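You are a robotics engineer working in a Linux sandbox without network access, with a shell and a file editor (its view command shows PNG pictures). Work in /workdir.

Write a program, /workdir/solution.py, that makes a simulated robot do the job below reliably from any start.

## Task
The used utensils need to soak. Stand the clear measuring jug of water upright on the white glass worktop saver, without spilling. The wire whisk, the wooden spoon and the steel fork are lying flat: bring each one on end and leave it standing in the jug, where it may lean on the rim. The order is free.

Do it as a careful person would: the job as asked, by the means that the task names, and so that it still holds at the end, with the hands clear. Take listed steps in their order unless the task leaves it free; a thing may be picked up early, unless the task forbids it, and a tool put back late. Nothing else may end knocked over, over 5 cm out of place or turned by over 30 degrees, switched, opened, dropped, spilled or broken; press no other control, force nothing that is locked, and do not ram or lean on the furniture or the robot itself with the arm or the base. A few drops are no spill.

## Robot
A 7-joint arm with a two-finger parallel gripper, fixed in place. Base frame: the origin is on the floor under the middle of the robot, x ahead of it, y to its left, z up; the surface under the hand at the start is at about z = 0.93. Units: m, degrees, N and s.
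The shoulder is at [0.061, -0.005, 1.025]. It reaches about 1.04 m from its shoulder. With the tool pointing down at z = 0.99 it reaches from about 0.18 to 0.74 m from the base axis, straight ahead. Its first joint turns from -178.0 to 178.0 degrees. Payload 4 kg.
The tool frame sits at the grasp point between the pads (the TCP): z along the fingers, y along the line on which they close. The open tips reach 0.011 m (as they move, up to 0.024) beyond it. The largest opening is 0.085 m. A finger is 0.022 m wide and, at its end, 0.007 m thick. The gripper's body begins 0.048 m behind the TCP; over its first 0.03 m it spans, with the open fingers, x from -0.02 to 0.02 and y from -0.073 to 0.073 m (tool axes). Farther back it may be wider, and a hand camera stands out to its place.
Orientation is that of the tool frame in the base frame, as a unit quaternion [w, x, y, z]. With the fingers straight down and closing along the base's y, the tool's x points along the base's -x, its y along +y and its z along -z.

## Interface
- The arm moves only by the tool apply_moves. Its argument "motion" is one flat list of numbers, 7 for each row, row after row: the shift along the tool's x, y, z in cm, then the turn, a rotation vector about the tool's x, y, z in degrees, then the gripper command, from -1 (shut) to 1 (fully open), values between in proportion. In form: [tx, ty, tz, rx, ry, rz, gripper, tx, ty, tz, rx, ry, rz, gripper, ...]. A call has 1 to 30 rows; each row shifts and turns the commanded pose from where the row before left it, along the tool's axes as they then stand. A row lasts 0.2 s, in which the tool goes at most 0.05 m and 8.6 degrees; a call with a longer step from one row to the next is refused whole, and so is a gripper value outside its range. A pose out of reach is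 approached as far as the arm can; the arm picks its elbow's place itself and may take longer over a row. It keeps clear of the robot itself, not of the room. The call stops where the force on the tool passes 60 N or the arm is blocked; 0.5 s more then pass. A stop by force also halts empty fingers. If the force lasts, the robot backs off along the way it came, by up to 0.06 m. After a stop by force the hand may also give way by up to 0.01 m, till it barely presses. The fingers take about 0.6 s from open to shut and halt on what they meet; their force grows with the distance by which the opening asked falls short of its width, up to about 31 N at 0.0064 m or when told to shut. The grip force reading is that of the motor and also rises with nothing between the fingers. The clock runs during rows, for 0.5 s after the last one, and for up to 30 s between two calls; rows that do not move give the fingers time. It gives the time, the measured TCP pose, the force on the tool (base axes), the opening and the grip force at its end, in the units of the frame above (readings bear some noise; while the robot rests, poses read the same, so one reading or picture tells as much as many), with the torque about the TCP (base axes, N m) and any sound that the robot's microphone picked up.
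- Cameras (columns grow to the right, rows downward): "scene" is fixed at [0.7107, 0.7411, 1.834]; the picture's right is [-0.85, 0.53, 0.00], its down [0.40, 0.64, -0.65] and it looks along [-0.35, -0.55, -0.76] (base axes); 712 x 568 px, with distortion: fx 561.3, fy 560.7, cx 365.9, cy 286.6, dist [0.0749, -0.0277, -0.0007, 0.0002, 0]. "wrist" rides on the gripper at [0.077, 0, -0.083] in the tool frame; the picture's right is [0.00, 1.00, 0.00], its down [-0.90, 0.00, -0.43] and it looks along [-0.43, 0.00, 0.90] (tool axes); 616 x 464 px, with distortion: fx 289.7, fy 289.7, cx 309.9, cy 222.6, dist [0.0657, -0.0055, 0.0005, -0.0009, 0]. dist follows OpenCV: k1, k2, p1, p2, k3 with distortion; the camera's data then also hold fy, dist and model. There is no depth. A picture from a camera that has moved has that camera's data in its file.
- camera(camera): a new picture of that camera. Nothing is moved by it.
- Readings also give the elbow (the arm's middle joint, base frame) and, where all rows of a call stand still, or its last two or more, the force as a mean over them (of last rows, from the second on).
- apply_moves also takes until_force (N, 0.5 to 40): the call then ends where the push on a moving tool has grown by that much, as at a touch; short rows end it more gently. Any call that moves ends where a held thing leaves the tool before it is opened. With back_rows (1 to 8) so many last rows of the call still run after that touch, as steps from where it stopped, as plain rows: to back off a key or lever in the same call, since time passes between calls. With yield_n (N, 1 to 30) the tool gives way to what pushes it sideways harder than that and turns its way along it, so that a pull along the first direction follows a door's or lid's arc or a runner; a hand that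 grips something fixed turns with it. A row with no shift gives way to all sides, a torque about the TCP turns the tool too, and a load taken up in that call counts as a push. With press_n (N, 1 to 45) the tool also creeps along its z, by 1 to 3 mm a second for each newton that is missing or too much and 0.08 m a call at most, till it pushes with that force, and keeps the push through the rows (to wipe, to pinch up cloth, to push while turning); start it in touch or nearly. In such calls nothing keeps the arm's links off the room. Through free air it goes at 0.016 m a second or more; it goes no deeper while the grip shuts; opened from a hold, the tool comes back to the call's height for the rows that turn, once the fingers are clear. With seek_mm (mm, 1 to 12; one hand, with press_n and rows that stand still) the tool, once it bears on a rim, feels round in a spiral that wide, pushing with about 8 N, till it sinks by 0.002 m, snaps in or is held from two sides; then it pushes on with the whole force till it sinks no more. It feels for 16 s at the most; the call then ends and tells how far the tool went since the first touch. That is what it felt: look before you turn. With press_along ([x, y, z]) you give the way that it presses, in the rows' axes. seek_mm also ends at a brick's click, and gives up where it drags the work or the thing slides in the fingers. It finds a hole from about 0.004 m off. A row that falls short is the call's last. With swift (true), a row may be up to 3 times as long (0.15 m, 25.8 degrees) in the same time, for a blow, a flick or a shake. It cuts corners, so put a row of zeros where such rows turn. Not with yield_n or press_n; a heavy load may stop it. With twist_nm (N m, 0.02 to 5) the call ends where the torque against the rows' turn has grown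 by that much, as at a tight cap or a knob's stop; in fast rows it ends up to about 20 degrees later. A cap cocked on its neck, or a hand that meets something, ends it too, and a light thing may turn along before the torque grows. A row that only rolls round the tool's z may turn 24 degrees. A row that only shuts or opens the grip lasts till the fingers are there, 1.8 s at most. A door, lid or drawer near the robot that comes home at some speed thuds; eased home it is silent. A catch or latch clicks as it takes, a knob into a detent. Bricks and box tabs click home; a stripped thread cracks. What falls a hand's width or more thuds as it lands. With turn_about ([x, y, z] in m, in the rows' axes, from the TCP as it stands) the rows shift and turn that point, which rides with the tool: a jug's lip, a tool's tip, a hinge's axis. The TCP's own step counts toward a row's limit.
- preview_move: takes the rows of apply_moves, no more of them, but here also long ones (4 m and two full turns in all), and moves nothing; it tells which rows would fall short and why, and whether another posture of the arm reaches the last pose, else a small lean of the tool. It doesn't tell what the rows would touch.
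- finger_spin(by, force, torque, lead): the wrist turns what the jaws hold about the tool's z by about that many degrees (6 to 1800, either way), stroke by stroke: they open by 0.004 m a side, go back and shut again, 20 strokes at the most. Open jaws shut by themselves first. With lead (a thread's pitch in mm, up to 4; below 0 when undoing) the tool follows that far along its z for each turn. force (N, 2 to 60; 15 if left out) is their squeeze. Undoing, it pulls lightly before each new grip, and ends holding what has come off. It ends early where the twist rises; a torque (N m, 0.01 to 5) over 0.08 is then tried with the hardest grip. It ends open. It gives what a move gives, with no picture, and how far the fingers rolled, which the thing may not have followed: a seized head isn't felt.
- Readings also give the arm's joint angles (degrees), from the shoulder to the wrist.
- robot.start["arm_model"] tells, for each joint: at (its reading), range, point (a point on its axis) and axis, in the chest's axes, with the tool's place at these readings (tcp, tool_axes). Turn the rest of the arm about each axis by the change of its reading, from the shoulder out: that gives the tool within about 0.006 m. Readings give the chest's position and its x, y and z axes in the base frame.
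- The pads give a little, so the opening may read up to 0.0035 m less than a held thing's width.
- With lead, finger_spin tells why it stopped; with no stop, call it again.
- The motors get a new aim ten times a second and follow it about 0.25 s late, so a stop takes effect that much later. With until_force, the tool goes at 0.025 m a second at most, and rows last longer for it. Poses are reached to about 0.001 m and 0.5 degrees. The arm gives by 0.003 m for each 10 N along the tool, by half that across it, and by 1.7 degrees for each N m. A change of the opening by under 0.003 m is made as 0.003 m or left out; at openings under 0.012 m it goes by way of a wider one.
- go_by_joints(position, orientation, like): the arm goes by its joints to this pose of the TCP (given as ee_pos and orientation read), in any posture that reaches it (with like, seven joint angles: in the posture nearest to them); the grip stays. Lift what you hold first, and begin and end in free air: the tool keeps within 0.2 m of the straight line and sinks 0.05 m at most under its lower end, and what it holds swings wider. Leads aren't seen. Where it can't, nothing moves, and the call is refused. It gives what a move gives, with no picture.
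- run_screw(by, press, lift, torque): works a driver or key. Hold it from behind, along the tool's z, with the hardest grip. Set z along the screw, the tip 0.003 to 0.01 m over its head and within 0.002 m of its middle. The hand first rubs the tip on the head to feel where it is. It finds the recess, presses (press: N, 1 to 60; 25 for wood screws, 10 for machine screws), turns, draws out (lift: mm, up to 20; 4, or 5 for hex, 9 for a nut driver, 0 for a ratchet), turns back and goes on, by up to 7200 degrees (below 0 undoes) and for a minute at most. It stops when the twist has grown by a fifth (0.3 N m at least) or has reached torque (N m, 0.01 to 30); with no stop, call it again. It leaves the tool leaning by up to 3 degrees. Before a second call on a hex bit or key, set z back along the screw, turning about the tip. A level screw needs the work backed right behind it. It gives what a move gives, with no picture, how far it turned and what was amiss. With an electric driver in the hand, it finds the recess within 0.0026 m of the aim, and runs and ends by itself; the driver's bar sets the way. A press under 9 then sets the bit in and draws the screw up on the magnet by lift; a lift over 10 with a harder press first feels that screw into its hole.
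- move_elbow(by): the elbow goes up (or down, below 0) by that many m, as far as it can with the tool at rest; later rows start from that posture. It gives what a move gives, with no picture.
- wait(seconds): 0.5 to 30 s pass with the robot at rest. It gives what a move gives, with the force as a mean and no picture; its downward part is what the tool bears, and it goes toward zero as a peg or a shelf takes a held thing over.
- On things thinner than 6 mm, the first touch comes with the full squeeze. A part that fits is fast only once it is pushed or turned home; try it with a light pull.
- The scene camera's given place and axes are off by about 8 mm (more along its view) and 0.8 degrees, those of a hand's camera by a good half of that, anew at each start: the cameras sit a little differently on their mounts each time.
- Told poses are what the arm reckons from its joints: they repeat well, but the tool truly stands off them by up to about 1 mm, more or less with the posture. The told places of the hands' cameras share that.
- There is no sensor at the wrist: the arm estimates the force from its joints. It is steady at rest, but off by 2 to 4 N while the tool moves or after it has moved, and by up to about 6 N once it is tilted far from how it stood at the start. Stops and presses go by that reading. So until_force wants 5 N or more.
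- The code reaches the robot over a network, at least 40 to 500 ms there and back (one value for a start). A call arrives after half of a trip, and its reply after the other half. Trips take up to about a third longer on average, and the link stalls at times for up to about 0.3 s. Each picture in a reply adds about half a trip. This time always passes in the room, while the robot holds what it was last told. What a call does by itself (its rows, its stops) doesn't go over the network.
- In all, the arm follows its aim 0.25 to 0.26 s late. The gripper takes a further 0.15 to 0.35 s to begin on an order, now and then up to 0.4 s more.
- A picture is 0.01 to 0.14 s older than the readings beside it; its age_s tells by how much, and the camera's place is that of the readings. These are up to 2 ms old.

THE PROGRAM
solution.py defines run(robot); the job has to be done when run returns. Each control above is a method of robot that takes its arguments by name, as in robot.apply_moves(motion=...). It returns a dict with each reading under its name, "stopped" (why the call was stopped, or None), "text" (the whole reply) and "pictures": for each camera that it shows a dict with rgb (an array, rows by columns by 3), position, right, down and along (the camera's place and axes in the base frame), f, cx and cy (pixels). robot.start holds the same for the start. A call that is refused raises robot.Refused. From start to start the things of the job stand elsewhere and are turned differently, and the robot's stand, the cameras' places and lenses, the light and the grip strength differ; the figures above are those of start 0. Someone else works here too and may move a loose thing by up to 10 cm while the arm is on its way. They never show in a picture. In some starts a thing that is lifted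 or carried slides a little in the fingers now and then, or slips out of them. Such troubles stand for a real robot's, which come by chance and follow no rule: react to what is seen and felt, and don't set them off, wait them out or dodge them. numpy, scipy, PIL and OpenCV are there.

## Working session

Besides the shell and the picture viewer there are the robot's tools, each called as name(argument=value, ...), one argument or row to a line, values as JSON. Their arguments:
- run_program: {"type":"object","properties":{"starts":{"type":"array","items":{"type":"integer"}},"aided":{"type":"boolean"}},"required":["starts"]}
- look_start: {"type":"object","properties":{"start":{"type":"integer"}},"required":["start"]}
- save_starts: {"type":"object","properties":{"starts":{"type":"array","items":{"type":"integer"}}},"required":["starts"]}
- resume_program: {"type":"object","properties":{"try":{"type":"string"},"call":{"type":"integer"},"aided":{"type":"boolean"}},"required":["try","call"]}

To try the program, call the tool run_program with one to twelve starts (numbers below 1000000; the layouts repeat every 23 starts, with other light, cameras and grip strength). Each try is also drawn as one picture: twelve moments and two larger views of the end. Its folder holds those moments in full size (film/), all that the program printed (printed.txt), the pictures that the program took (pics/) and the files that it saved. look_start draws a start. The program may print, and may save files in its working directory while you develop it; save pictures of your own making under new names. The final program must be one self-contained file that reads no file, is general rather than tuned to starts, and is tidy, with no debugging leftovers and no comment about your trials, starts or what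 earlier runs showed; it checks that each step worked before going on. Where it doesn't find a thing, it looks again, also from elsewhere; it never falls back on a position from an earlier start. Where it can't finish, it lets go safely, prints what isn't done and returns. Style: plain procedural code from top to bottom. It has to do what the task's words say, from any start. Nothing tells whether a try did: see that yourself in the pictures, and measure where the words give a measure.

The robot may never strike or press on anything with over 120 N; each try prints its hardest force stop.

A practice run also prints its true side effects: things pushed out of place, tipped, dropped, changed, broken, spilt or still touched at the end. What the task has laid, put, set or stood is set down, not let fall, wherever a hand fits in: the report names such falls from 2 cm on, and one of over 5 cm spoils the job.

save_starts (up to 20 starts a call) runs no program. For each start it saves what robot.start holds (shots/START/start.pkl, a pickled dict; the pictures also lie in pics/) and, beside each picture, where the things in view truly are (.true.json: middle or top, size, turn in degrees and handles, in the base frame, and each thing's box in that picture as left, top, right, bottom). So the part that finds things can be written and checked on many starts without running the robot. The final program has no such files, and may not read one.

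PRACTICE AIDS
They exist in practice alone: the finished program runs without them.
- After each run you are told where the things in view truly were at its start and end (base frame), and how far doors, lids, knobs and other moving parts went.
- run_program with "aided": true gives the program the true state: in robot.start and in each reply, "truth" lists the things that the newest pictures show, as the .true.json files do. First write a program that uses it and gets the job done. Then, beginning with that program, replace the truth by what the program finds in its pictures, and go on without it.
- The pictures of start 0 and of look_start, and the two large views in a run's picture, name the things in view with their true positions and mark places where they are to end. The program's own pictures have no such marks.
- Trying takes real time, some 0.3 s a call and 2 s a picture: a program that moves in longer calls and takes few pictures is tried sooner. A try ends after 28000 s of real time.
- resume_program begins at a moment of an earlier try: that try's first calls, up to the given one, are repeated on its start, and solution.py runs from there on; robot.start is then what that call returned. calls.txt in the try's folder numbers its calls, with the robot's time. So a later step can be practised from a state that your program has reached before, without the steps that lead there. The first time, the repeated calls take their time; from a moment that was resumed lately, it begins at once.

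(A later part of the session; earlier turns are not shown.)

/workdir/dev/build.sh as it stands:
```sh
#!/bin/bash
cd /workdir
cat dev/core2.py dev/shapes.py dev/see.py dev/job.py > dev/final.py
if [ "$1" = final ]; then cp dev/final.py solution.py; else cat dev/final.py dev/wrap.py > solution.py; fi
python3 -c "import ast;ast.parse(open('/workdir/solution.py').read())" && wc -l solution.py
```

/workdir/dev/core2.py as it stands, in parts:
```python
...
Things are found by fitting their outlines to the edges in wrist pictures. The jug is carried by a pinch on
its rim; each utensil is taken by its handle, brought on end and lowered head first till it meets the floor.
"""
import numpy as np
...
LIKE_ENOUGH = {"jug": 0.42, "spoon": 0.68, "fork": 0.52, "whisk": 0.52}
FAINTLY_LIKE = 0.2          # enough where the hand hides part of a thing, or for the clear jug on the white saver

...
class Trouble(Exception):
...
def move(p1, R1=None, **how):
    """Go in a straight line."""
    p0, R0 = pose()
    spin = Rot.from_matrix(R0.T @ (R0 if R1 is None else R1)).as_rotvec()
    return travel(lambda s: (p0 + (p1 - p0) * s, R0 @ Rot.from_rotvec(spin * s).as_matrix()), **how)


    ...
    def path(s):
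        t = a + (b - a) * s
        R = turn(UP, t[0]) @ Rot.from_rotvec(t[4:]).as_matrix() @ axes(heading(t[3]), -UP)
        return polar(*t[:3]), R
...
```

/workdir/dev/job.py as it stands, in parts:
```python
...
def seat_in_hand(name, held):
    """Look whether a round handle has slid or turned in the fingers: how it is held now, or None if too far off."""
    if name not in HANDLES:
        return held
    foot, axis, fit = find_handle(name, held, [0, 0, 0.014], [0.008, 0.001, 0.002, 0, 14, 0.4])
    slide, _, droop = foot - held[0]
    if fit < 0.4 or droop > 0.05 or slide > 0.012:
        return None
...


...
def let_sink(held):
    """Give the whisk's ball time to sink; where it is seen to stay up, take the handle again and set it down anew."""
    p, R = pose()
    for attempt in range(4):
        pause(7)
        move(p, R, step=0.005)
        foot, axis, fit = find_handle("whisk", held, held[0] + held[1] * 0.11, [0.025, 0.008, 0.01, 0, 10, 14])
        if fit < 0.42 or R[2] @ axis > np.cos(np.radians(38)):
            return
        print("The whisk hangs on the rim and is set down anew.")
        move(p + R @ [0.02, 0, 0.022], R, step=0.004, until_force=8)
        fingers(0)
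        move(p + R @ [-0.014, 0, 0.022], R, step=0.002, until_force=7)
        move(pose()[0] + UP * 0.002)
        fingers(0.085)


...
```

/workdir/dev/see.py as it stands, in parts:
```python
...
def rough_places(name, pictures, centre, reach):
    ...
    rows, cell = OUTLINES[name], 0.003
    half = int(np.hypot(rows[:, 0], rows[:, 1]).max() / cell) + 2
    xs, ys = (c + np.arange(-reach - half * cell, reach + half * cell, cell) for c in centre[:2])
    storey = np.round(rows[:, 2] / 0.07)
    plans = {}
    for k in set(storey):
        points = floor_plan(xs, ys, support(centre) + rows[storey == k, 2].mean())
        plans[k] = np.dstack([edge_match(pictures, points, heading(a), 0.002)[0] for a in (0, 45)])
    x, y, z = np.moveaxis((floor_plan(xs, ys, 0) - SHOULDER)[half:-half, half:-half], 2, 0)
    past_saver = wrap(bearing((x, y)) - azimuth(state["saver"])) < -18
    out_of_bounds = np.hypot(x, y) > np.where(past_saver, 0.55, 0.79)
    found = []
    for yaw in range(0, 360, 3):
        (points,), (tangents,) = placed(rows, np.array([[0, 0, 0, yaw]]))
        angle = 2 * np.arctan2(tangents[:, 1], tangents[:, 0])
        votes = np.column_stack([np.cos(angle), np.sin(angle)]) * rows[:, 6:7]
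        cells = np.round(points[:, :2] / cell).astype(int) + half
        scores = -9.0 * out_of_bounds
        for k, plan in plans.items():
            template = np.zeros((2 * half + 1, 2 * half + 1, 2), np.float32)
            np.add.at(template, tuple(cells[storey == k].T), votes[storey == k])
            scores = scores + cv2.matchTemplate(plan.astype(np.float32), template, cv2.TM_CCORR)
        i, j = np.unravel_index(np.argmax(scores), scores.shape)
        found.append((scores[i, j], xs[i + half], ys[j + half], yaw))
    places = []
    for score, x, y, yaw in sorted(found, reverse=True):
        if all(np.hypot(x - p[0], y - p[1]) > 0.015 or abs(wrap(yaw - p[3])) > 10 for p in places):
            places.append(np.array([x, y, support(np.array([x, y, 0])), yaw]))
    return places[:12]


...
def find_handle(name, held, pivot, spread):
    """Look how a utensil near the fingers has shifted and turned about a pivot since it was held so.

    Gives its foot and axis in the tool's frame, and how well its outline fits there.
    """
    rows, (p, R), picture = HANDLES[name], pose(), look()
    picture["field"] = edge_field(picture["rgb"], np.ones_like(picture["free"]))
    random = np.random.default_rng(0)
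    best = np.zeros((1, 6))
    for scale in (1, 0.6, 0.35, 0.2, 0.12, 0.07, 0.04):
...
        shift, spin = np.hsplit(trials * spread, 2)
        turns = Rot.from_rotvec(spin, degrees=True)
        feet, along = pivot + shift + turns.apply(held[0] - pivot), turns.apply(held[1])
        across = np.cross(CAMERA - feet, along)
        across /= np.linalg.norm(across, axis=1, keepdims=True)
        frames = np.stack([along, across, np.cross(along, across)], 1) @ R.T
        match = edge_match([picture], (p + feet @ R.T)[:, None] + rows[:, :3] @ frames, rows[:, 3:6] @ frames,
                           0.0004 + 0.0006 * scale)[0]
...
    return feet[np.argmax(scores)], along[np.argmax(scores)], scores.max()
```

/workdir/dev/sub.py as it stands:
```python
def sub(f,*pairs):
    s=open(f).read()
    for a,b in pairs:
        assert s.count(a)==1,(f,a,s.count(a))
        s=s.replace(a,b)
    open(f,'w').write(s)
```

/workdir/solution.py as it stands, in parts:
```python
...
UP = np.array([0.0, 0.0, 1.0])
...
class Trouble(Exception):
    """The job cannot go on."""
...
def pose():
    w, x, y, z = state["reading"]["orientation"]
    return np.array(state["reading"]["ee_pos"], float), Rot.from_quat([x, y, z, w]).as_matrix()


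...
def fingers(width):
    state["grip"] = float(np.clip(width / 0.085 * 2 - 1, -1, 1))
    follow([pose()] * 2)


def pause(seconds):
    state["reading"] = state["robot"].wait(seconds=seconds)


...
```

run_program(
  starts=[129,130,131,132,133,134,135,136,137,138,139,140],
  aided=true,
)

```text
start 129: the program ran to its end; ended at 431 s after 202 calls; force stops 0; side effects: none; picture: runs/045_start129/film.png
truly, at the start (base frame, m): measuring jug middle [0.424, -0.161, 1.002], turned -17.0 degrees; glass worktop saver middle [0.768, -0.175, 0.933], turned -179.0 degrees; whisk middle [0.561, 0.13, 0.957], turned 19.0 degrees; wooden spoon middle [0.49, 0.323, 0.938], turned -4.0 degrees; fork middle [0.571, 0.467, 0.935], turned -113.0 degrees; upper microwave timer dial middle [0.409, -0.616, 1.28], turned to 0.0 degrees (shut 0.0, open 300.0); upper microwave door middle [0.614, -0.517, 1.314], turned to 0.0 degrees (shut 0.0, open 100.0); upper microwave power dial middle [0.409, -0.616, 1.362], turned to 180.0 degrees (shut 0.0, open 180.0)
truly, at the end (base frame, m): measuring jug middle [0.732, -0.156, 1.009], turned 40.0 degrees; glass worktop saver middle [0.768, -0.175, 0.933], turned -179.0 degrees; whisk middle [0.743, -0.14, 1.065], turned -133.0 degrees; wooden spoon middle [0.767, -0.188, 1.088], turned 150.0 degrees; fork middle [0.707, -0.118, 1.035], turned -75.0 degrees
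truly, parts that move: upper microwave timer dial turns from 0 (shut) to 300 (open) degrees: 0 at the start, 0 to 0 on the way, 0 at the end; upper microwave door turns from 0 (shut) to 100 (open) degrees: 0 at the start, 0 to 0 on the way, 0 at the end; upper microwave power dial turns from 0 (shut) to 180 (open) degrees: 180 at the start, 180 to 180 on the way, 180 at the end; lower microwave power dial turns from 0 (shut) to 180 (open) degrees: 180 at the start, 180 to 180 on the way, 180 at the end; lower microwave door turns from 0 (shut) to 100 (open) degrees: 0 at the start, 0 to 0 on the way, 0 at the end; lower microwave timer dial turns from 0 (shut) to 300 (open) degrees: 0 at the start, 0 to 0 on the way, 0 at the end; blind slat turns from -2 (shut) to 62 (open) degrees: 0 at the start, 0 to 0 on the way, 0 at the end; blind slat turns from -2 (shut) to 62 (open) degrees: 0 at the start, 0 to 0 on the way, 0 at the end
242.5 < move_aside fork True [0.484 0.387 0.955] open 0.032
367.6 seat whisk #35 foot [ 1.  2. -1.] fit 0.49 true centre [-1. -0.  1.]
401.5 hang fit 0.47 lean 31  wh r35 a67 z-12..268 L33
Done: the jug is on the saver with all three utensils in it.
425.2 END  | sp r50 a-10 z2..299 L11 | fo r52 a121 z3..193 | wh r35 a67 z-12..268 L33

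start 130: the program ran to its end; ended at 458 s after 219 calls; force stops 0; side effects: none; picture: runs/045_start130/film.png
truly, at the start (base frame, m): measuring jug middle [0.434, -0.093, 1.002], turned 151.0 degrees; glass worktop saver middle [0.718, -0.175, 0.933], turned -179.0 degrees; whisk middle [0.424, 0.162, 0.957], turned 17.0 degrees; wooden spoon middle [0.394, 0.316, 0.938], turned -162.0 degrees; fork middle [0.503, 0.512, 0.935], turned 174.0 degrees
truly, at the end (base frame, m): measuring jug middle [0.729, -0.164, 1.009], turned 38.0 degrees; glass worktop saver middle [0.718, -0.175, 0.933], turned -179.0 degrees; whisk middle [0.74, -0.148, 1.065], turned -134.0 degrees; wooden spoon middle [0.764, -0.194, 1.089], turned 157.0 degrees; fork middle [0.707, -0.125, 1.035], turned -74.0 degrees
truly, parts that move: upper microwave door turns from 0 (shut) to 100 (open) degrees: 0 at the start, 0 to 0 on the way, 0 at the end; lower microwave door turns from 0 (shut) to 100 (open) degrees: 0 at the start, 0 to 0 on the way, 0 at the end; lower microwave power dial turns from 0 (shut) to 180 (open) degrees: 180 at the start, 180 to 180 on the way, 180 at the end; lower microwave timer dial turns from 0 (shut) to 300 (open) degrees: 0 at the start, 0 to 0 on the way, 0 at the end; blind slat turns from -2 (shut) to 62 (open) degrees: 0 at the start, 0 to 0 on the way, 0 at the end; blind slat turns from -2 (shut) to 62 (open) degrees: 0 at the start, 0 to 0 on the way, 0 at the end; blind slat turns from -2 (shut) to 62 (open) degrees: 0 at the start, 0 to 0 on the way, 0 at the end; blind slat turns from -2 (shut) to 62 (open) degrees: 0 at the start, 0 to 0 on the way, 0 at the end
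145.0 seat spoon #16 foot [  2.  -0. -13.] fit 0.69 true centre [-0. -0.  1.]
215.4 < pick fork False [0.482 0.514 0.989] open 0.0851
215.4 < move_aside fork True [0.482 0.514 0.989] open 0.0851
260.8 < move_aside fork True [0.458 0.447 0.955] open 0.0315
Done: the jug is on the saver with all three utensils in it.
452.1 END  | sp r49 a-8 z3..301 L9 | fo r51 a118 z3..193 | wh r34 a67 z-12..268 L32

start 131: the program ran to its end; ended at 484 s after 207 calls; force stops 0; side effects: none; picture: runs/045_start131/film.png
truly, at the start (base frame, m): measuring jug middle [0.399, -0.147, 1.002], turned 138.0 degrees; glass worktop saver middle [0.768, -0.175, 0.933], turned -179.0 degrees; whisk middle [0.565, 0.252, 0.957], turned 87.0 degrees; wooden spoon middle [0.383, 0.425, 0.938], turned 76.0 degrees; fork middle [0.501, 0.514, 0.935], turned 71.0 degrees
truly, at the end (base frame, m): measuring jug middle [0.732, -0.154, 1.009], turned 40.0 degrees; glass worktop saver middle [0.768, -0.175, 0.933], turned -179.0 degrees; whisk middle [0.746, -0.147, 1.067], turned -151.0 degrees; wooden spoon middle [0.765, -0.189, 1.089], turned 140.0 degrees; fork middle [0.717, -0.118, 1.034], turned -94.0 degrees
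truly, parts that move: upper microwave door turns from 0 (shut) to 100 (open) degrees: 0 at the start, 0 to 0 on the way, 0 at the end; lower microwave door turns from 0 (shut) to 100 (open) degrees: 0 at the start, 0 to 0 on the way, 0 at the end; lower microwave power dial turns from 0 (shut) to 180 (open) degrees: 180 at the start, 180 to 180 on the way, 180 at the end; lower microwave timer dial turns from 0 (shut) to 300 (open) degrees: 0 at the start, 0 to 0 on the way, 0 at the end; blind slat turns from -2 (shut) to 62 (open) degrees: 0 at the start, 0 to 0 on the way, 0 at the end; blind slat turns from -2 (shut) to 62 (open) degrees: 0 at the start, 0 to 0 on the way, 0 at the end; blind slat turns from -2 (shut) to 62 (open) degrees: 0 at the start, 0 to 0 on the way, 0 at the end; blind slat turns from -2 (shut) to 62 (open) degrees: 0 at the start, 0 to 0 on the way, 0 at the end
153.3 STOP : the held thing left the tool; th [0.481 0.226 1.062]
155.2 < stand_in_jug spoon False [0.481 0.226 1.062] open 0.0
The spoon slipped out of the fingers.
415.3 seat whisk #37 foot [ 5.  2. 31.] fit 0.41 true centre [-2.  0. 14.]
Done: the jug is on the saver with all three utensils in it.
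477.7 END  | sp r48 a-14 z2..302 L9 | fo r49 a111 z3..192 | wh r30 a54 z-14..274 L34

start 132: the program ran to its end; ended at 637 s after 248 calls; force stops 0; side effects: none; picture: runs/045_start132/film.png
truly, at the start (base frame, m): measuring jug middle [0.382, -0.009, 1.002], turned 100.0 degrees; glass worktop saver middle [0.718, -0.175, 0.933], turned -179.0 degrees; whisk middle [0.428, 0.189, 0.957], turned 17.0 degrees; wooden spoon middle [0.465, 0.361, 0.938], turned 5.0 degrees; fork middle [0.511, 0.501, 0.935], turned 147.0 degrees
truly, at the end (base frame, m): measuring jug middle [0.729, -0.167, 1.009], turned 39.0 degrees; glass worktop saver middle [0.718, -0.175, 0.933], turned -179.0 degrees; whisk middle [0.744, -0.164, 1.068], turned -149.0 degrees; wooden spoon middle [0.764, -0.2, 1.089], turned 152.0 degrees; fork middle [0.708, -0.131, 1.035], turned -76.0 degrees
truly, parts that move: upper microwave door turns from 0 (shut) to 100 (open) degrees: 0 at the start, 0 to 0 on the way, 0 at the end; lower microwave door turns from 0 (shut) to 100 (open) degrees: 0 at the start, 0 to 0 on the way, 0 at the end; lower microwave power dial turns from 0 (shut) to 180 (open) degrees: 180 at the start, 180 to 180 on the way, 180 at the end; lower microwave timer dial turns from 0 (shut) to 300 (open) degrees: 0 at the start, 0 to 0 on the way, 0 at the end; blind slat turns from -2 (shut) to 62 (open) degrees: 0 at the start, 0 to 0 on the way, 0 at the end; blind slat turns from -2 (shut) to 62 (open) degrees: 0 at the start, 0 to 0 on the way, 0 at the end; blind slat turns from -2 (shut) to 62 (open) degrees: 0 at the start, 0 to 0 on the way, 0 at the end; blind slat turns from -2 (shut) to 62 (open) degrees: 0 at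 the start, 0 to 0 on the way, 0 at the end
189.4 seat spoon #16 foot [ 0.  1. 13.] fit 0.67 true centre [0. 2. 2.]
273.6 < pick fork False [0.572 0.46  0.989] open 0.0851
The fork could not be gripped where seen.
332.8 < move_aside fork True [0.473 0.45  0.955] open 0.032
487.6 STOP : the held thing left the tool; th [0.517 0.148 1.152]
489.3 < stand_in_jug whisk False [0.517 0.148 1.152] open 0.0
The whisk slipped out of the fingers.
559.6 seat whisk #45 foot [1. 3. 1.] fit 0.49 true centre [1. 1. 1.]
Done: the jug is on the saver with all three utensils in it.
630.1 END  | sp r47 a-11 z2..301 L9 | fo r50 a121 z3..192 | wh r27 a49 z-14..275 L35

start 133: the program ran to its end; ended at 462 s after 206 calls; force stops 0; side effects: none; picture: runs/045_start133/film.png
truly, at the start (base frame, m): measuring jug middle [0.369, -0.205, 1.002], turned -141.0 degrees; glass worktop saver middle [0.718, -0.175, 0.933], turned -179.0 degrees; whisk middle [0.528, 0.248, 0.957], turned -1.0 degrees; wooden spoon middle [0.551, 0.41, 0.938], turned -141.0 degrees; fork middle [0.294, 0.483, 0.935], turned 84.0 degrees
truly, at the end (base frame, m): measuring jug middle [0.729, -0.167, 1.009], turned 39.0 degrees; glass worktop saver middle [0.718, -0.175, 0.933], turned -179.0 degrees; whisk middle [0.739, -0.149, 1.064], turned -132.0 degrees; wooden spoon middle [0.763, -0.198, 1.088], turned 155.0 degrees; fork middle [0.708, -0.133, 1.034], turned -75.0 degrees
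truly, parts that move: upper microwave door turns from 0 (shut) to 100 (open) degrees: 0 at the start, 0 to 0 on the way, 0 at the end; lower microwave door turns from 0 (shut) to 100 (open) degrees: 0 at the start, 0 to 0 on the way, 0 at the end; lower microwave power dial turns from 0 (shut) to 180 (open) degrees: 180 at the start, 180 to 180 on the way, 180 at the end; lower microwave timer dial turns from 0 (shut) to 300 (open) degrees: 0 at the start, 0 to 0 on the way, 0 at the end; blind slat turns from -2 (shut) to 62 (open) degrees: 0 at the start, 0 to 0 on the way, 0 at the end; blind slat turns from -2 (shut) to 62 (open) degrees: 0 at the start, 0 to 0 on the way, 0 at the end; blind slat turns from -2 (shut) to 62 (open) degrees: 0 at the start, 0 to 0 on the way, 0 at the end; blind slat turns from -2 (shut) to 62 (open) degrees: 0 at the start, 0 to 0 on the way, 0 at the end
163.9 < move_aside spoon True [0.489 0.369 0.955] open 0.0357
Done: the jug is on the saver with all three utensils in it.
455.7 END  | sp r47 a-10 z2..300 L11 | fo r47 a120 z3..191 | wh r35 a72 z-13..267 L32

start 134: the program ran to its end; ended at 560 s after 261 calls; force stops 0; side effects: none; picture: runs/045_start134/film.png
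truly, at the start (base frame, m): measuring jug middle [0.434, -0.139, 1.002], turned 87.0 degrees; glass worktop saver middle [0.718, -0.175, 0.933], turned -179.0 degrees; whisk middle [0.453, 0.136, 0.957], turned -3.0 degrees; wooden spoon middle [0.41, 0.301, 0.938], turned 168.0 degrees; fork middle [0.448, 0.514, 0.935], turned 178.0 degrees; upper microwave door middle [0.564, -0.516, 1.314], turned to 0.0 degrees (shut 0.0, open 100.0); upper microwave timer dial middle [0.359, -0.615, 1.28], turned to 0.0 degrees (shut 0.0, open 300.0); lower microwave door middle [0.525, -0.513, 1.062], turned to 0.0 degrees (shut 0.0, open 100.0); upper microwave power dial middle [0.359, -0.615, 1.362], turned to 180.0 degrees (shut 0.0, open 180.0)
truly, at the end (base frame, m): measuring jug middle [0.729, -0.165, 1.009], turned 38.0 degrees; glass worktop saver middle [0.718, -0.175, 0.933], turned -179.0 degrees; whisk middle [0.74, -0.149, 1.065], turned -135.0 degrees; wooden spoon middle [0.763, -0.195, 1.089], turned 155.0 degrees; fork middle [0.707, -0.127, 1.036], turned -76.0 degrees
truly, parts that move: upper microwave door turns from 0 (shut) to 100 (open) degrees: 0 at the start, 0 to 0 on the way, 0 at the end; upper microwave timer dial turns from 0 (shut) to 300 (open) degrees: 0 at the start, 0 to 0 on the way, 0 at the end; lower microwave door turns from 0 (shut) to 100 (open) degrees: 0 at the start, 0 to 0 on the way, 0 at the end; upper microwave power dial turns from 0 (shut) to 180 (open) degrees: 180 at the start, 180 to 180 on the way, 180 at the end; lower microwave power dial turns from 0 (shut) to 180 (open) degrees: 180 at the start, 180 to 180 on the way, 180 at the end; lower microwave timer dial turns from 0 (shut) to 300 (open) degrees: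 0 at the start, 0 to 0 on the way, 0 at the end; blind slat turns from -2 (shut) to 62 (open) degrees: 0 at the start, 0 to 0 on the way, 0 at the end; blind slat turns from -2 (shut) to 62 (open) degrees: 0 at the start, 0 to 0 on the way, 0 at the end
143.3 STOP : the held thing left the tool; th [0.497 0.244 1.029]
144.7 < stand_in_jug spoon False [0.497 0.244 1.029] open 0.0
The spoon slipped out of the fingers.
200.9 STOP : the held thing left the tool; th [0.481 0.256 0.977]
201.6 < stand_in_jug spoon False [0.481 0.256 0.977] open 0.0
The spoon slipped out of the fingers.
253.8 STOP : the held thing left the tool; th [0.501 0.219 1.024]
255.1 < stand_in_jug spoon False [0.501 0.219 1.024] open 0.0
The spoon slipped out of the fingers.
Done: the jug is on the saver with all three utensils in it.
553.8 END  | sp r48 a-9 z2..301 L10 | fo r50 a119 z4..194 | wh r34 a67 z-12..268 L33

start 135: the program ran to its end; ended at 515 s after 221 calls; force stops 0; side effects: none; picture: runs/045_start135/film.png
truly, at the start (base frame, m): measuring jug middle [0.366, -0.009, 1.002], turned -105.0 degrees; glass worktop saver middle [0.723, -0.054, 0.933], turned -2.0 degrees; whisk middle [0.449, 0.223, 0.957], turned -3.0 degrees; wooden spoon middle [0.424, 0.35, 0.938], turned 15.0 degrees; fork middle [0.423, 0.494, 0.935], turned -30.0 degrees; upper microwave door middle [0.564, -0.467, 1.314], turned to 0.0 degrees (shut 0.0, open 100.0); lower microwave door middle [0.525, -0.464, 1.062], turned to 0.0 degrees (shut 0.0, open 100.0)
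truly, at the end (base frame, m): measuring jug middle [0.733, -0.042, 1.009], turned 49.0 degrees; glass worktop saver middle [0.723, -0.054, 0.933], turned -2.0 degrees; whisk middle [0.741, -0.025, 1.065], turned -124.0 degrees; wooden spoon middle [0.772, -0.066, 1.089], turned 154.0 degrees; fork middle [0.704, -0.011, 1.035], turned -64.0 degrees
truly, parts that move: upper microwave door turns from 0 (shut) to 100 (open) degrees: 0 at the start, 0 to 0 on the way, 0 at the end; lower microwave door turns from 0 (shut) to 100 (open) degrees: 0 at the start, 0 to 0 on the way, 0 at the end; upper microwave timer dial turns from 0 (shut) to 300 (open) degrees: 0 at the start, 0 to 0 on the way, 0 at the end; upper microwave power dial turns from 0 (shut) to 180 (open) degrees: 180 at the start, 180 to 180 on the way, 180 at the end; lower microwave power dial turns from 0 (shut) to 180 (open) degrees: 180 at the start, 180 to 180 on the way, 180 at the end; lower microwave timer dial turns from 0 (shut) to 300 (open) degrees: 0 at the start, 0 to 0 on the way, 0 at the end; blind slat turns from -2 (shut) to 62 (open) degrees: 0 at the start, 0 to 0 on the way, 0 at the end; blind slat turns from -2 (shut) to 62 (open) degrees: 0 at the start, 0 to 0 on the way, 0 at the end
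249.6 < pick fork False [0.358 0.532 0.988] open 0.0851
The fork could not be gripped where seen.
300.3 < move_aside fork True [0.364 0.54  0.956] open 0.0318
446.0 seat whisk #39 foot [ 0.  0. 31.] fit 0.47 true centre [-2. -0. 17.]
Done: the jug is on the saver with all three utensils in it.
508.4 END  | sp r47 a-10 z2..302 L9 | fo r49 a122 z3..192 | wh r33 a68 z-12..267 L33

start 136: the program ran to its end; ended at 448 s after 195 calls; force stops 0; side effects: none; picture: runs/045_start136/film.png
truly, at the start (base frame, m): measuring jug middle [0.127, -0.354, 1.002], turned 121.0 degrees; glass worktop saver middle [0.384, -0.631, 0.933], turned 136.0 degrees; whisk middle [0.392, -0.16, 0.956], turned -43.0 degrees; wooden spoon middle [0.513, -0.104, 0.938], turned -50.0 degrees; fork middle [0.634, 0.039, 0.935], turned -38.0 degrees
truly, at the end (base frame, m): measuring jug middle [0.384, -0.605, 1.009], turned -9.0 degrees; glass worktop saver middle [0.384, -0.631, 0.933], turned 136.0 degrees; whisk middle [0.403, -0.604, 1.065], turned 177.0 degrees; wooden spoon middle [0.385, -0.652, 1.088], turned 106.0 degrees; fork middle [0.399, -0.564, 1.035], turned -123.0 degrees
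truly, parts that move: upper microwave door turns from 0 (shut) to 100 (open) degrees: 0 at the start, 0 to 0 on the way, 0 at the end; lower microwave door turns from 0 (shut) to 100 (open) degrees: 0 at the start, 0 to 0 on the way, 0 at the end; blind slat turns from -2 (shut) to 62 (open) degrees: 0 at the start, 0 to 0 on the way, 0 at the end; blind slat turns from -2 (shut) to 62 (open) degrees: 0 at the start, 0 to 0 on the way, 0 at the end; blind slat turns from -2 (shut) to 62 (open) degrees: 0 at the start, 0 to 0 on the way, 0 at the end; blind slat turns from -2 (shut) to 62 (open) degrees: 0 at the start, 0 to 0 on the way, 0 at the end; blind slat turns from -2 (shut) to 62 (open) degrees: 0 at the start, 0 to 0 on the way, 0 at the end; blind slat turns from -2 (shut) to 62 (open) degrees: 0 at the start, 0 to 0 on the way, 0 at the end
141.2 < pick spoon False [ 0.472 -0.053  0.989] open 0.0852
The spoon could not be gripped where seen.
Done: the jug is on the saver with all three utensils in it.
442.4 END  | sp r49 a-9 z2..301 L10 | fo r51 a118 z3..193 | wh r33 a66 z-12..268 L33

start 137: the program ran to its end; ended at 383 s after 183 calls; force stops 0; side effects: none; picture: runs/045_start137/film.png
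truly, at the start (base frame, m): measuring jug middle [0.431, 0.031, 1.002], turned -124.0 degrees; glass worktop saver middle [0.718, -0.175, 0.933], turned -179.0 degrees; whisk middle [0.5, 0.2, 0.957], turned 180.0 degrees; wooden spoon middle [0.526, 0.313, 0.938], turned 173.0 degrees; fork middle [0.363, 0.457, 0.935], turned 35.0 degrees
truly, at the end (base frame, m): measuring jug middle [0.728, -0.165, 1.009], turned 40.0 degrees; glass worktop saver middle [0.718, -0.175, 0.933], turned -179.0 degrees; whisk middle [0.74, -0.151, 1.065], turned -135.0 degrees; wooden spoon middle [0.763, -0.196, 1.088], turned 155.0 degrees; fork middle [0.704, -0.127, 1.035], turned -77.0 degrees
truly, parts that move: upper microwave door turns from 0 (shut) to 100 (open) degrees: 0 at the start, 0 to 0 on the way, 0 at the end; lower microwave door turns from 0 (shut) to 100 (open) degrees: 0 at the start, 0 to 0 on the way, 0 at the end; lower microwave power dial turns from 0 (shut) to 180 (open) degrees: 180 at the start, 180 to 180 on the way, 180 at the end; lower microwave timer dial turns from 0 (shut) to 300 (open) degrees: 0 at the start, 0 to 0 on the way, 0 at the end; blind slat turns from -2 (shut) to 62 (open) degrees: 0 at the start, 0 to 0 on the way, 0 at the end; blind slat turns from -2 (shut) to 62 (open) degrees: 0 at the start, 0 to 0 on the way, 0 at the end; blind slat turns from -2 (shut) to 62 (open) degrees: 0 at the start, 0 to 0 on the way, 0 at the end; blind slat turns from -2 (shut) to 62 (open) degrees: 0 at the start, 0 to 0 on the way, 0 at the end
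Done: the jug is on the saver with all three utensils in it.
377.9 END  | sp r48 a-9 z3..300 L10 | fo r51 a122 z3..193 | wh r33 a65 z-12..268 L32

start 138: the program ran to its end; ended at 719 s after 305 calls; force stops 0; side effects: none; picture: runs/045_start138/film.png
truly, at the start (base frame, m): measuring jug middle [0.408, 0.009, 1.002], turned 86.0 degrees; glass worktop saver middle [0.668, -0.225, 0.933], turned -179.0 degrees; whisk middle [0.241, 0.098, 0.957], turned 89.0 degrees; wooden spoon middle [0.411, 0.317, 0.938], turned 0.0 degrees; fork middle [0.308, 0.537, 0.935], turned 176.0 degrees
truly, at the end (base frame, m): measuring jug middle [0.68, -0.216, 1.009], turned 33.0 degrees; glass worktop saver middle [0.668, -0.225, 0.933], turned -179.0 degrees; whisk middle [0.692, -0.201, 1.065], turned -139.0 degrees; wooden spoon middle [0.712, -0.248, 1.089], turned 149.0 degrees; fork middle [0.661, -0.178, 1.035], turned -80.0 degrees
truly, parts that move: upper microwave door turns from 0 (shut) to 100 (open) degrees: 0 at the start, 0 to 0 on the way, 0 at the end; lower microwave door turns from 0 (shut) to 100 (open) degrees: 0 at the start, 0 to 0 on the way, 0 at the end; lower microwave power dial turns from 0 (shut) to 180 (open) degrees: 180 at the start, 180 to 180 on the way, 180 at the end; blind slat turns from -2 (shut) to 62 (open) degrees: 0 at the start, 0 to 0 on the way, 0 at the end; blind slat turns from -2 (shut) to 62 (open) degrees: 0 at the start, 0 to 0 on the way, 0 at the end; blind slat turns from -2 (shut) to 62 (open) degrees: 0 at the start, 0 to 0 on the way, 0 at the end; blind slat turns from -2 (shut) to 62 (open) degrees: 0 at the start, 0 to 0 on the way, 0 at the end; blind slat turns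 from -2 (shut) to 62 (open) degrees: 0 at the start, 0 to 0 on the way, 0 at the end
127.9 locate fork survey #12 0.51 next 0.39 err -11.0 1.9 -0.3 NONE
147.0 < pick spoon False [0.346 0.315 0.99 ] open 0.0851
The spoon could not be gripped where seen.
165.3 locate fork survey #16 0.52 next 0.41 err -11.6 1.9 -0.4 NONE
209.7 seat spoon #20 foot [ 0.  1. 21.] fit 0.64 true centre [ 1. -0.  7.]
272.2 locate fork survey #24 0.50 next 0.41 err -11.8 1.9 -0.3 NONE
329.9 STOP : the held thing left the tool; th [0.377 0.524 0.974]
331.4 < stand_in_jug fork False [0.377 0.524 0.974] open 0.0
The fork slipped out of the fingers.
495.6 seat whisk #46 foot [ 3.  0. 56.] fit 0.47 true centre [-3. -1. 27.]
495.6 < stand_in_jug whisk False [0.528 0.104 1.366] open 0.0205
The whisk is laid down for a new grip.
576.8 STOP : the held thing left the tool; th [0.346 0.061 1.045]
579.0 < stand_in_jug whisk False [0.346 0.061 1.045] open 0.0
The whisk slipped out of the fingers.
Done: the jug is on the saver with all three utensils in it.
712.1 END  | sp r49 a-5 z3..301 L9 | fo r50 a118 z3..192 | wh r36 a68 z-12..267 L33

start 139: the program ran to its end; ended at 557 s after 271 calls; force stops 0; side effects: none; picture: runs/045_start139/film.png
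truly, at the start (base frame, m): measuring jug middle [0.295, -0.063, 1.002], turned 49.0 degrees; glass worktop saver middle [0.668, -0.225, 0.933], turned -179.0 degrees; whisk middle [0.495, 0.117, 0.957], turned 10.0 degrees; wooden spoon middle [0.448, 0.354, 0.938], turned 180.0 degrees; fork middle [0.323, 0.595, 0.935], turned -155.0 degrees
truly, at the end (base frame, m): measuring jug middle [0.681, -0.217, 1.009], turned 33.0 degrees; glass worktop saver middle [0.668, -0.225, 0.933], turned -179.0 degrees; whisk middle [0.693, -0.201, 1.064], turned -138.0 degrees; wooden spoon middle [0.712, -0.252, 1.088], turned 140.0 degrees; fork middle [0.662, -0.179, 1.035], turned -79.0 degrees
truly, parts that move: upper microwave door turns from 0 (shut) to 100 (open) degrees: 0 at the start, 0 to 0 on the way, 0 at the end; lower microwave door turns from 0 (shut) to 100 (open) degrees: 0 at the start, 0 to 0 on the way, 0 at the end; lower microwave power dial turns from 0 (shut) to 180 (open) degrees: 180 at the start, 180 to 180 on the way, 180 at the end; blind slat turns from -2 (shut) to 62 (open) degrees: 0 at the start, 0 to 0 on the way, 0 at the end; blind slat turns from -2 (shut) to 62 (open) degrees: 0 at the start, 0 to 0 on the way, 0 at the end; blind slat turns from -2 (shut) to 62 (open) degrees: 0 at the start, 0 to 0 on the way, 0 at the end; blind slat turns from -2 (shut) to 62 (open) degrees: 0 at the start, 0 to 0 on the way, 0 at the end; blind slat turns from -2 (shut) to 62 (open) degrees: 0 at the start, 0 to 0 on the way, 0 at the end
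244.7 < move_aside fork True [0.466 0.367 0.955] open 0.0319
270.3 < pick fork False [0.55  0.406 0.989] open 0.0852
The fork could not be gripped where seen.
315.1 < move_aside fork True [0.52  0.352 0.954] open 0.0319
347.0 STOP : the held thing left the tool; th [0.598 0.388 0.974]
348.3 < stand_in_jug fork False [0.598 0.388 0.974] open 0.0
The fork slipped out of the fingers.
Done: the jug is on the saver with all three utensils in it.
551.3 END  | sp r49 a-11 z2..301 L12 | fo r49 a120 z3..192 | wh r34 a69 z-13..267 L32

start 140: the program ran to its end; ended at 429 s after 179 calls; force stops 0; side effects: none; picture: runs/045_start140/film.png
truly, at the start (base frame, m): measuring jug middle [0.506, -0.137, 1.002], turned 173.0 degrees; glass worktop saver middle [0.768, -0.175, 0.933], turned -179.0 degrees; whisk middle [0.374, 0.118, 0.957], turned 89.0 degrees; wooden spoon middle [0.374, 0.467, 0.938], turned 77.0 degrees; fork middle [0.493, 0.303, 0.935], turned -82.0 degrees
truly, at the end (base frame, m): measuring jug middle [0.733, -0.154, 1.009], turned 40.0 degrees; glass worktop saver middle [0.768, -0.175, 0.933], turned -179.0 degrees; whisk middle [0.745, -0.139, 1.065], turned -133.0 degrees; wooden spoon middle [0.769, -0.184, 1.088], turned 154.0 degrees; fork middle [0.71, -0.116, 1.035], turned -73.0 degrees
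truly, parts that move: upper microwave door turns from 0 (shut) to 100 (open) degrees: 0 at the start, 0 to 0 on the way, 0 at the end; lower microwave door turns from 0 (shut) to 100 (open) degrees: 0 at the start, 0 to 0 on the way, 0 at the end; lower microwave power dial turns from 0 (shut) to 180 (open) degrees: 180 at the start, 180 to 180 on the way, 180 at the end; lower microwave timer dial turns from 0 (shut) to 300 (open) degrees: 0 at the start, 0 to 0 on the way, 0 at the end; blind slat turns from -2 (shut) to 62 (open) degrees: 0 at the start, 0 to 0 on the way, 0 at the end; blind slat turns from -2 (shut) to 62 (open) degrees: 0 at the start, 0 to 0 on the way, 0 at the end; blind slat turns from -2 (shut) to 62 (open) degrees: 0 at the start, 0 to 0 on the way, 0 at the end; blind slat turns from -2 (shut) to 62 (open) degrees: 0 at the start, 0 to 0 on the way, 0 at the end
Done: the jug is on the saver with all three utensils in it.
422.6 END  | sp r51 a-11 z2..300 L11 | fo r48 a119 z3..193 | wh r32 a60 z-12..268 L32
```

```bash
cd /workdir; for k in "seat spoon" "seat whisk" "hang fit"; do echo "$k: $(cat runs/04[2-5]_*/trace.txt | grep "$k" | grep -o 'fit [0-9.]*' | cut -c5- | sort | tr '\n' ' ')"; done; cat runs/045_*/trace.txt | grep -o "hang fit.*lean [0-9]*" | awk '{printf "%s ", $5}'; echo; cat runs/045_*/trace.txt | grep "seat spoon" | sed 's/.*foot//' | tr '\n' ';'; echo; cat runs/045_*/trace.txt | grep "lowered" | awk '{printf "%s:%s ", $3,$7}'
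```

```text
seat spoon: 0.54 0.59 0.60 0.60 0.61 0.61 0.63 0.63 0.64 0.64 0.64 0.65 0.66 0.66 0.66 0.66 0.66 0.67 0.67 0.68 0.69 0.71 0.71 0.73 0.74 
seat whisk: 0.41 0.46 0.47 0.47 0.47 0.48 0.49 0.49 0.49 0.50 0.50 0.50 0.51 0.51 0.52 0.53 0.53 0.53 0.54 0.54 0.55 0.55 0.56 0.56 0.57 
hang fit: 0.42 0.47 0.47 0.48 0.48 0.50 0.52 0.52 0.53 0.54 0.54 0.54 0.54 0.55 0.56 0.59 0.59 0.59 0.60 0.60 0.60 0.60 0.61 0.61 0.61 0.62 0.62 0.62 0.62 0.62 0.62 0.63 0.63 0.63 0.63 0.64 0.64 0.64 0.66 0.67 0.67 0.67 0.67 0.67 0.68 0.68 0.69 
31 30 30 32 30 31 30 30 30 30 32 30 
 [-1.  1.  2.] fit 0.61 true centre [-0.  1.  0.]; [  2.  -0. -13.] fit 0.69 true centre [-0. -0.  1.]; [-1.  1.  7.] fit 0.73 true centre [-0.  0.  3.]; [ 0.  1. 13.] fit 0.67 true centre [0. 2. 2.]; [-0.  1.  3.] fit 0.67 true centre [ 0. -1.  1.]; [ 0. -0.  9.] fit 0.74 true centre [-0. -0.  1.]; [ 0. -1. -2.] fit 0.68 true centre [-1. -0.  1.]; [0. 1. 2.] fit 0.71 true centre [ 0. -0. -0.]; [-1.  0. -2.] fit 0.66 true centre [-0. -0. -1.]; [ 0.  1. 21.] fit 0.64 true centre [ 1. -0.  7.]; [-0. -1. -0.] fit 0.63 true centre [1. 0. 0.]; [ 0. -1. -3.] fit 0.71 true centre [1. 1. 2.];
spoon:1.8 fork:2.0 whisk:3.7 spoon:5.3 fork:2.1 whisk:1.2 spoon:-1.8 fork:0.6 whisk:3.7 spoon:1.5 fork:7.1 whisk:-0.5 spoon:-0.3 fork:3.3 whisk:-4.9 spoon:-0.3 fork:1.3 whisk:1.8 spoon:0.7 fork:1.9 whisk:8.2 spoon:0.6 fork:2.9 whisk:1.9 spoon:1.0 fork:2.6 whisk:2.2 spoon:0.1 fork:1.6 whisk:1.2 spoon:0.3 fork:5.3 whisk:1.0 spoon:-1.8 fork:0.1 whisk:-0.8 
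```

View /workdir/runs/045_start138/film.png

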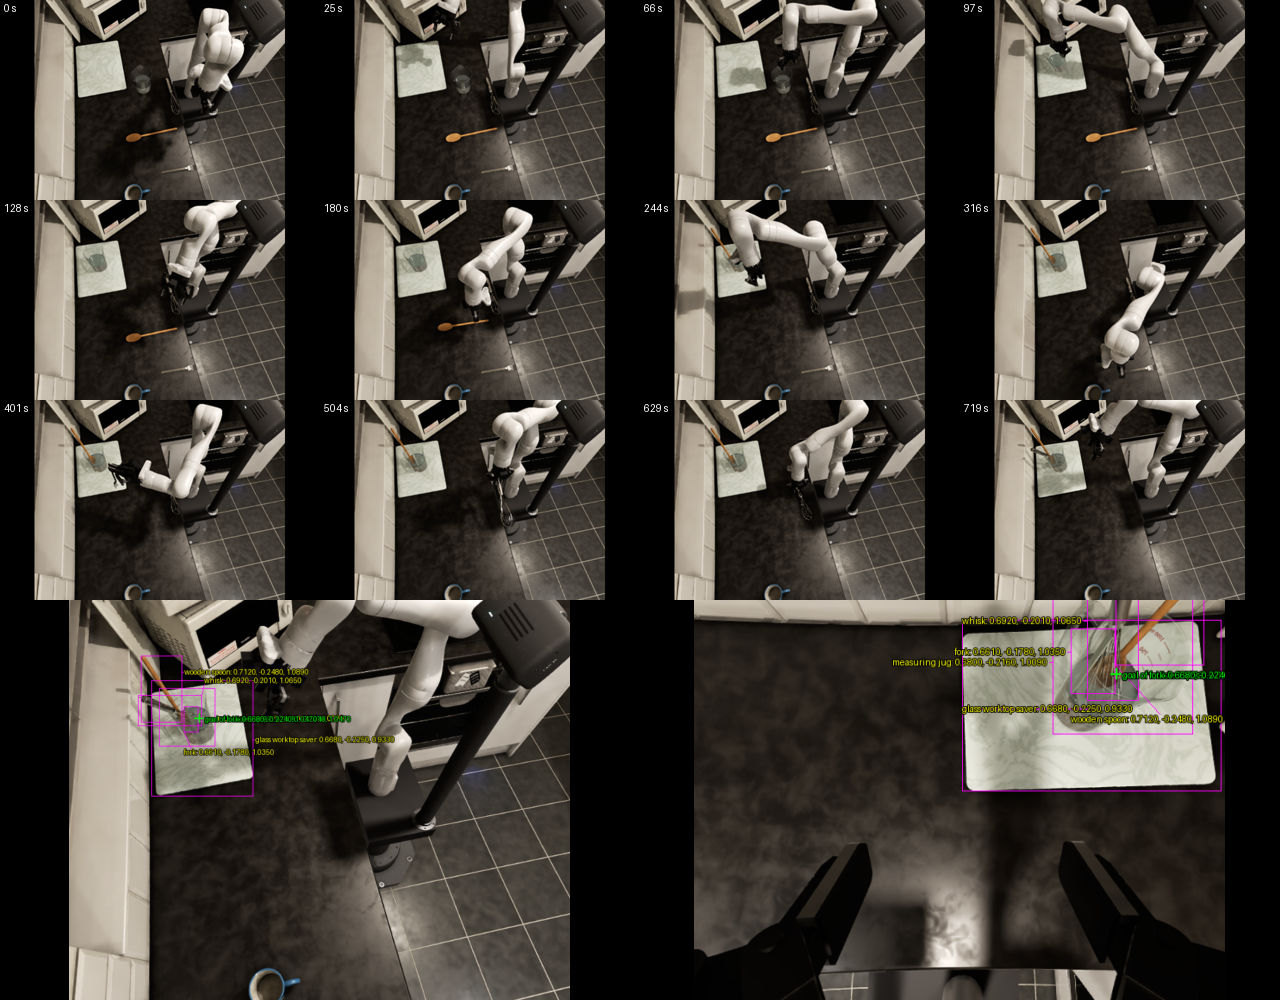

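```bash
cd /workdir && python3 - <<'E'
import sys; sys.path.insert(0,'dev')
from sub import sub
sub('dev/core2.py',("FAINTLY_LIKE = 0.2 ","HANDLE_SEEN = 0.35          # the least fit of a handle's outline close to the fingers\nFAINTLY_LIKE = 0.2 "),
("its rim; each utensil is taken by its handle, brought on end and lowered head first till it meets the floor.",
 "its rim; each utensil is taken by its handle, brought on end and lowered head first till it meets the floor.\nA thing that has been moved, has slipped or sits askew in the fingers is looked for and taken anew."))
sub('dev/job.py',("fit < 0.4 or droop","fit < HANDLE_SEEN or droop"),("fit < 0.42 or R[2]","fit < HANDLE_SEEN or R[2]"),
("        move(p + R @ [0.02, 0, 0.022], R, step=0.004, until_force=8)\n","        move(p + R @ [0.02, 0, 0.022], R, step=0.004, until_force=8)    # deep, or the tips squeeze it out\n"))
sub('dev/see.py',('''    Gives its foot and axis in the tool's frame, and how well its outline fits there.
''','''    spread is the likely size of the shift (m) and the turn (degrees) in the tool's axes; the search narrows from there.
    Gives the foot and the axis in the tool's frame, and how well the outline fits there.
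'''))
E
dev/build.sh final; awk 'length>120{print FILENAME": "FNR}' solution.py; python3 - <<'E'
import ast,re
src=open('/workdir/solution.py').read(); t=ast.parse(src)
names=[n.name for n in t.body if isinstance(n,(ast.FunctionDef,ast.ClassDef))]+[x.id for n in t.body if isinstance(n,ast.Assign) for x in n.targets if isinstance(x,ast.Name)]
print('unused:',[n for n in names if len(re.findall(r'\b'+n+r'\b',src))<2])
for f in [n for n in ast.walk(t) if isinstance(n,ast.FunctionDef)]:
    loads={x.id for x in ast.walk(f) if isinstance(x,ast.Name) and isinstance(x.ctx,ast.Load)}
    st={x.id for x in ast.walk(f) if isinstance(x,ast.Name) and isinstance(x.ctx,ast.Store)}|{a.arg for a in f.args.args}
    if st-loads: print(f.name,st-loads)
print(re.findall(r'.*(?:truth|open\(|pickle|debug|TODO|trial|run \d|start \d).*',src))
E
python3 -m pyflakes solution.py 2>&1 | head; sed -n '/^def seat_in_hand/,/^def utensil_to_jug/p' solution.py
```

```text
986 solution.py
unused: []
rough_places {'z', 'score'}
seat_in_hand {'_'}
let_sink {'foot', 'attempt'}
['        trials = random.choice(best, 15000) + random.normal(0, scale, (15000, 6))', '        shift, spin = np.hsplit(trials * spread, 2)', '        scores = np.tanh(1.2 * match) @ rows[:, 6] - 0.02 * np.abs(trials).sum(1)', '        best = trials[np.argsort(-scores)[:200]]']
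python3.13: No module named pyflakes
def seat_in_hand(name, held):
    """Look whether a round handle has slid or turned in the fingers: how it is held now, or None if too far off."""
    if name not in HANDLES:
        return held
    foot, axis, fit = find_handle(name, held, [0, 0, 0.014], [0.008, 0.001, 0.002, 0, 14, 0.4])
    slide, _, droop = foot - held[0]
    if fit < HANDLE_SEEN or droop > 0.05 or slide > 0.012:
        return None
    return (foot, axis) if droop > 0.015 or slide < -0.008 else held


def stage_pose(jug, pitch, z):
    """Beside the saver, where a held utensil is brought from flat (pitch 0) on end (pitch 90)."""
    a = azimuth(jug)
    return polar(a + STAGE, 0.48, z), tip_over(-heading(a - 12), pitch) @ axes(heading(a - 12), -UP)


def lower_into_jug(name, held, jug):
    """Feel the way down to the jug's floor nearly upright, then lean to the rim; back up if the floor is not met."""
    u = UTENSILS[name]

    def descent(s):
        return standing_pose(name, held, jug, u["enter"], 0.21 * (1 - s), 0.3 * u["lean"] * s)

    if travel(lambda s: descent(0.94 * s), step=0.007, until_force=8):
        move(pose()[0] - UP * 0.032, step=0.0015, until_force=7)
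    height = pose()[0][2] - descent(1)[0][2]
    if not (-0.017 < height < 0.02 and holding()):
        travel(lambda s: descent((1 - height / 0.21) * (1 - s)), step=0.01)
        return False
    move(pose()[0] + UP * 0.003, step=0.002)
    travel(lambda s: standing_pose(name, held, jug, u["enter"] + (u["rest"] - u["enter"]) * s, height + 0.0015,
                                   u["lean"] * (0.3 + 0.7 * s)), step=0.005, until_force=8)
    return True


def let_sink(held):
    """Give the whisk's ball time to sink; where it is seen to stay up, take the handle again and set it down anew."""
    p, R = pose()
    for attempt in range(4):
        pause(7)
        move(p, R, step=0.005)
        foot, axis, fit = find_handle("whisk", held, held[0] + held[1] * 0.11, [0.025, 0.008, 0.01, 0, 10, 14])
        if fit < HANDLE_SEEN or R[2] @ axis > np.cos(np.radians(38)):
            return
        print("The whisk hangs on the rim and is set down anew.")
        move(p + R @ [0.02, 0, 0.022], R, step=0.004, until_force=8)    # deep, or the tips squeeze it out
        fingers(0)
        move(p + R @ [-0.014, 0, 0.022], R, step=0.002, until_force=7)
        move(pose()[0] + UP * 0.002)
        fingers(0.085)


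def let_go(name, held, back):
    """Open the fingers round a standing utensil and draw the hand away."""
    if UTENSILS[name]["ball"]:
        fingers(0.085)
        let_sink(held)
    else:
        fingers(0.04)
    p, R = pose()
    move(p - R[:, 2] * 0.05 + UP * 0.005, step=0.006, until_force=8)
    move(p - R[:, 2] * 0.05 + UP * 0.08 + back * 0.10, step=0.03)


def stand_in_jug(name, place, jug):
    """Bring the grasped utensil on end, stand it in the jug and let go; False where it never got there."""
    u, a = UTENSILS[name], azimuth(jug)
    held = in_hand(name, place)
    flat = WORKTOP + 0.14
    upright = jug[2] + 0.2 - held[0][0] + u["ball"]
    if not (lift(a + STAGE) and swing(*stage_pose(jug, 0, flat), step=0.03) and holding()
            and swing(*stage_pose(jug, 55, flat + 0.6 * (upright - flat)), step=0.03) and holding()):
        return False
    seen = locate("jug", [look()], jug, 0.12)
    if seen is None:
        return False
    if np.hypot(*(seen - jug)[:2]) > 0.008:
        jug = seen
    held = seat_in_hand(name, held) if swing(*stage_pose(jug, 90, upright), step=0.03) else None
    if held is None or not holding():
        return False
    p, R = standing_pose(name, held, jug, u["enter"], 0.21, 0)
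    back = -heading(a + u["come"])
    swing(p + back * 0.08, R, step=0.03)
    if holding() and move(p, R, step=0.02) and holding() and lower_into_jug(name, held, jug):
        let_go(name, held, back)
        return True
    move(p + back * 0.12, R, step=0.02)
    swing(*stage_pose(jug, 90, upright), step=0.03)
    return False


def utensil_to_jug(name, lying, jug):
```

```bash
cd /workdir && python3 - <<'E'
import sys; sys.path.insert(0,'dev')
from sub import sub
s=open('dev/job.py').read()
a=s.index('def let_sink'); b=s.index('def stand_in_jug')
s=s[:a]+'''def let_sink(held):
    """Give the whisk's ball time to sink, and set it down anew where it is seen to stay up; False if it never sinks."""
    p, R = pose()
    for attempt in range(5):
        if attempt:
            print("The whisk hangs on the rim and is set down anew.")
            move(p + R @ [0.02, 0, 0.022], R, step=0.004, until_force=8)    # deep, or the tips squeeze it out
            fingers(0)
            move(p + R @ [-0.014, 0, 0.022], R, step=0.002, until_force=7)
            move(pose()[0] + UP * 0.002)
            fingers(0.085)
        pause(7)
        move(p, R, step=0.005)
        _, axis, fit = find_handle("whisk", held, held[0] + held[1] * 0.11, [0.025, 0.008, 0.01, 0, 10, 14])
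        if fit < HANDLE_SEEN or R[2] @ axis > np.cos(np.radians(38)):
            return True
    return False


def let_go(name, held, back):
    """Open the fingers round a standing utensil and draw the hand away."""
    fingers(0.085 if name == "whisk" else 0.04)
    settled = name != "whisk" or let_sink(held)
    p, R = pose()
    move(p - R[:, 2] * 0.05 + UP * 0.005, step=0.006, until_force=8)
    move(p - R[:, 2] * 0.05 + UP * 0.08 + back * 0.10, step=0.03)
    if not settled:
        raise Trouble("the whisk is in the jug but hangs on its rim")


'''+s[b:]
open('dev/job.py','w').write(s)
sub('dev/see.py',("    x, y, z = np.moveaxis(","    x, y, _ = np.moveaxis("),("for score, x, y, yaw in sorted","for _, x, y, yaw in sorted"))
E
dev/build.sh final; awk 'length>120{print FILENAME": "FNR}' solution.py; cp solution.py dev/final_v2.py
```

```text
987 solution.py
```

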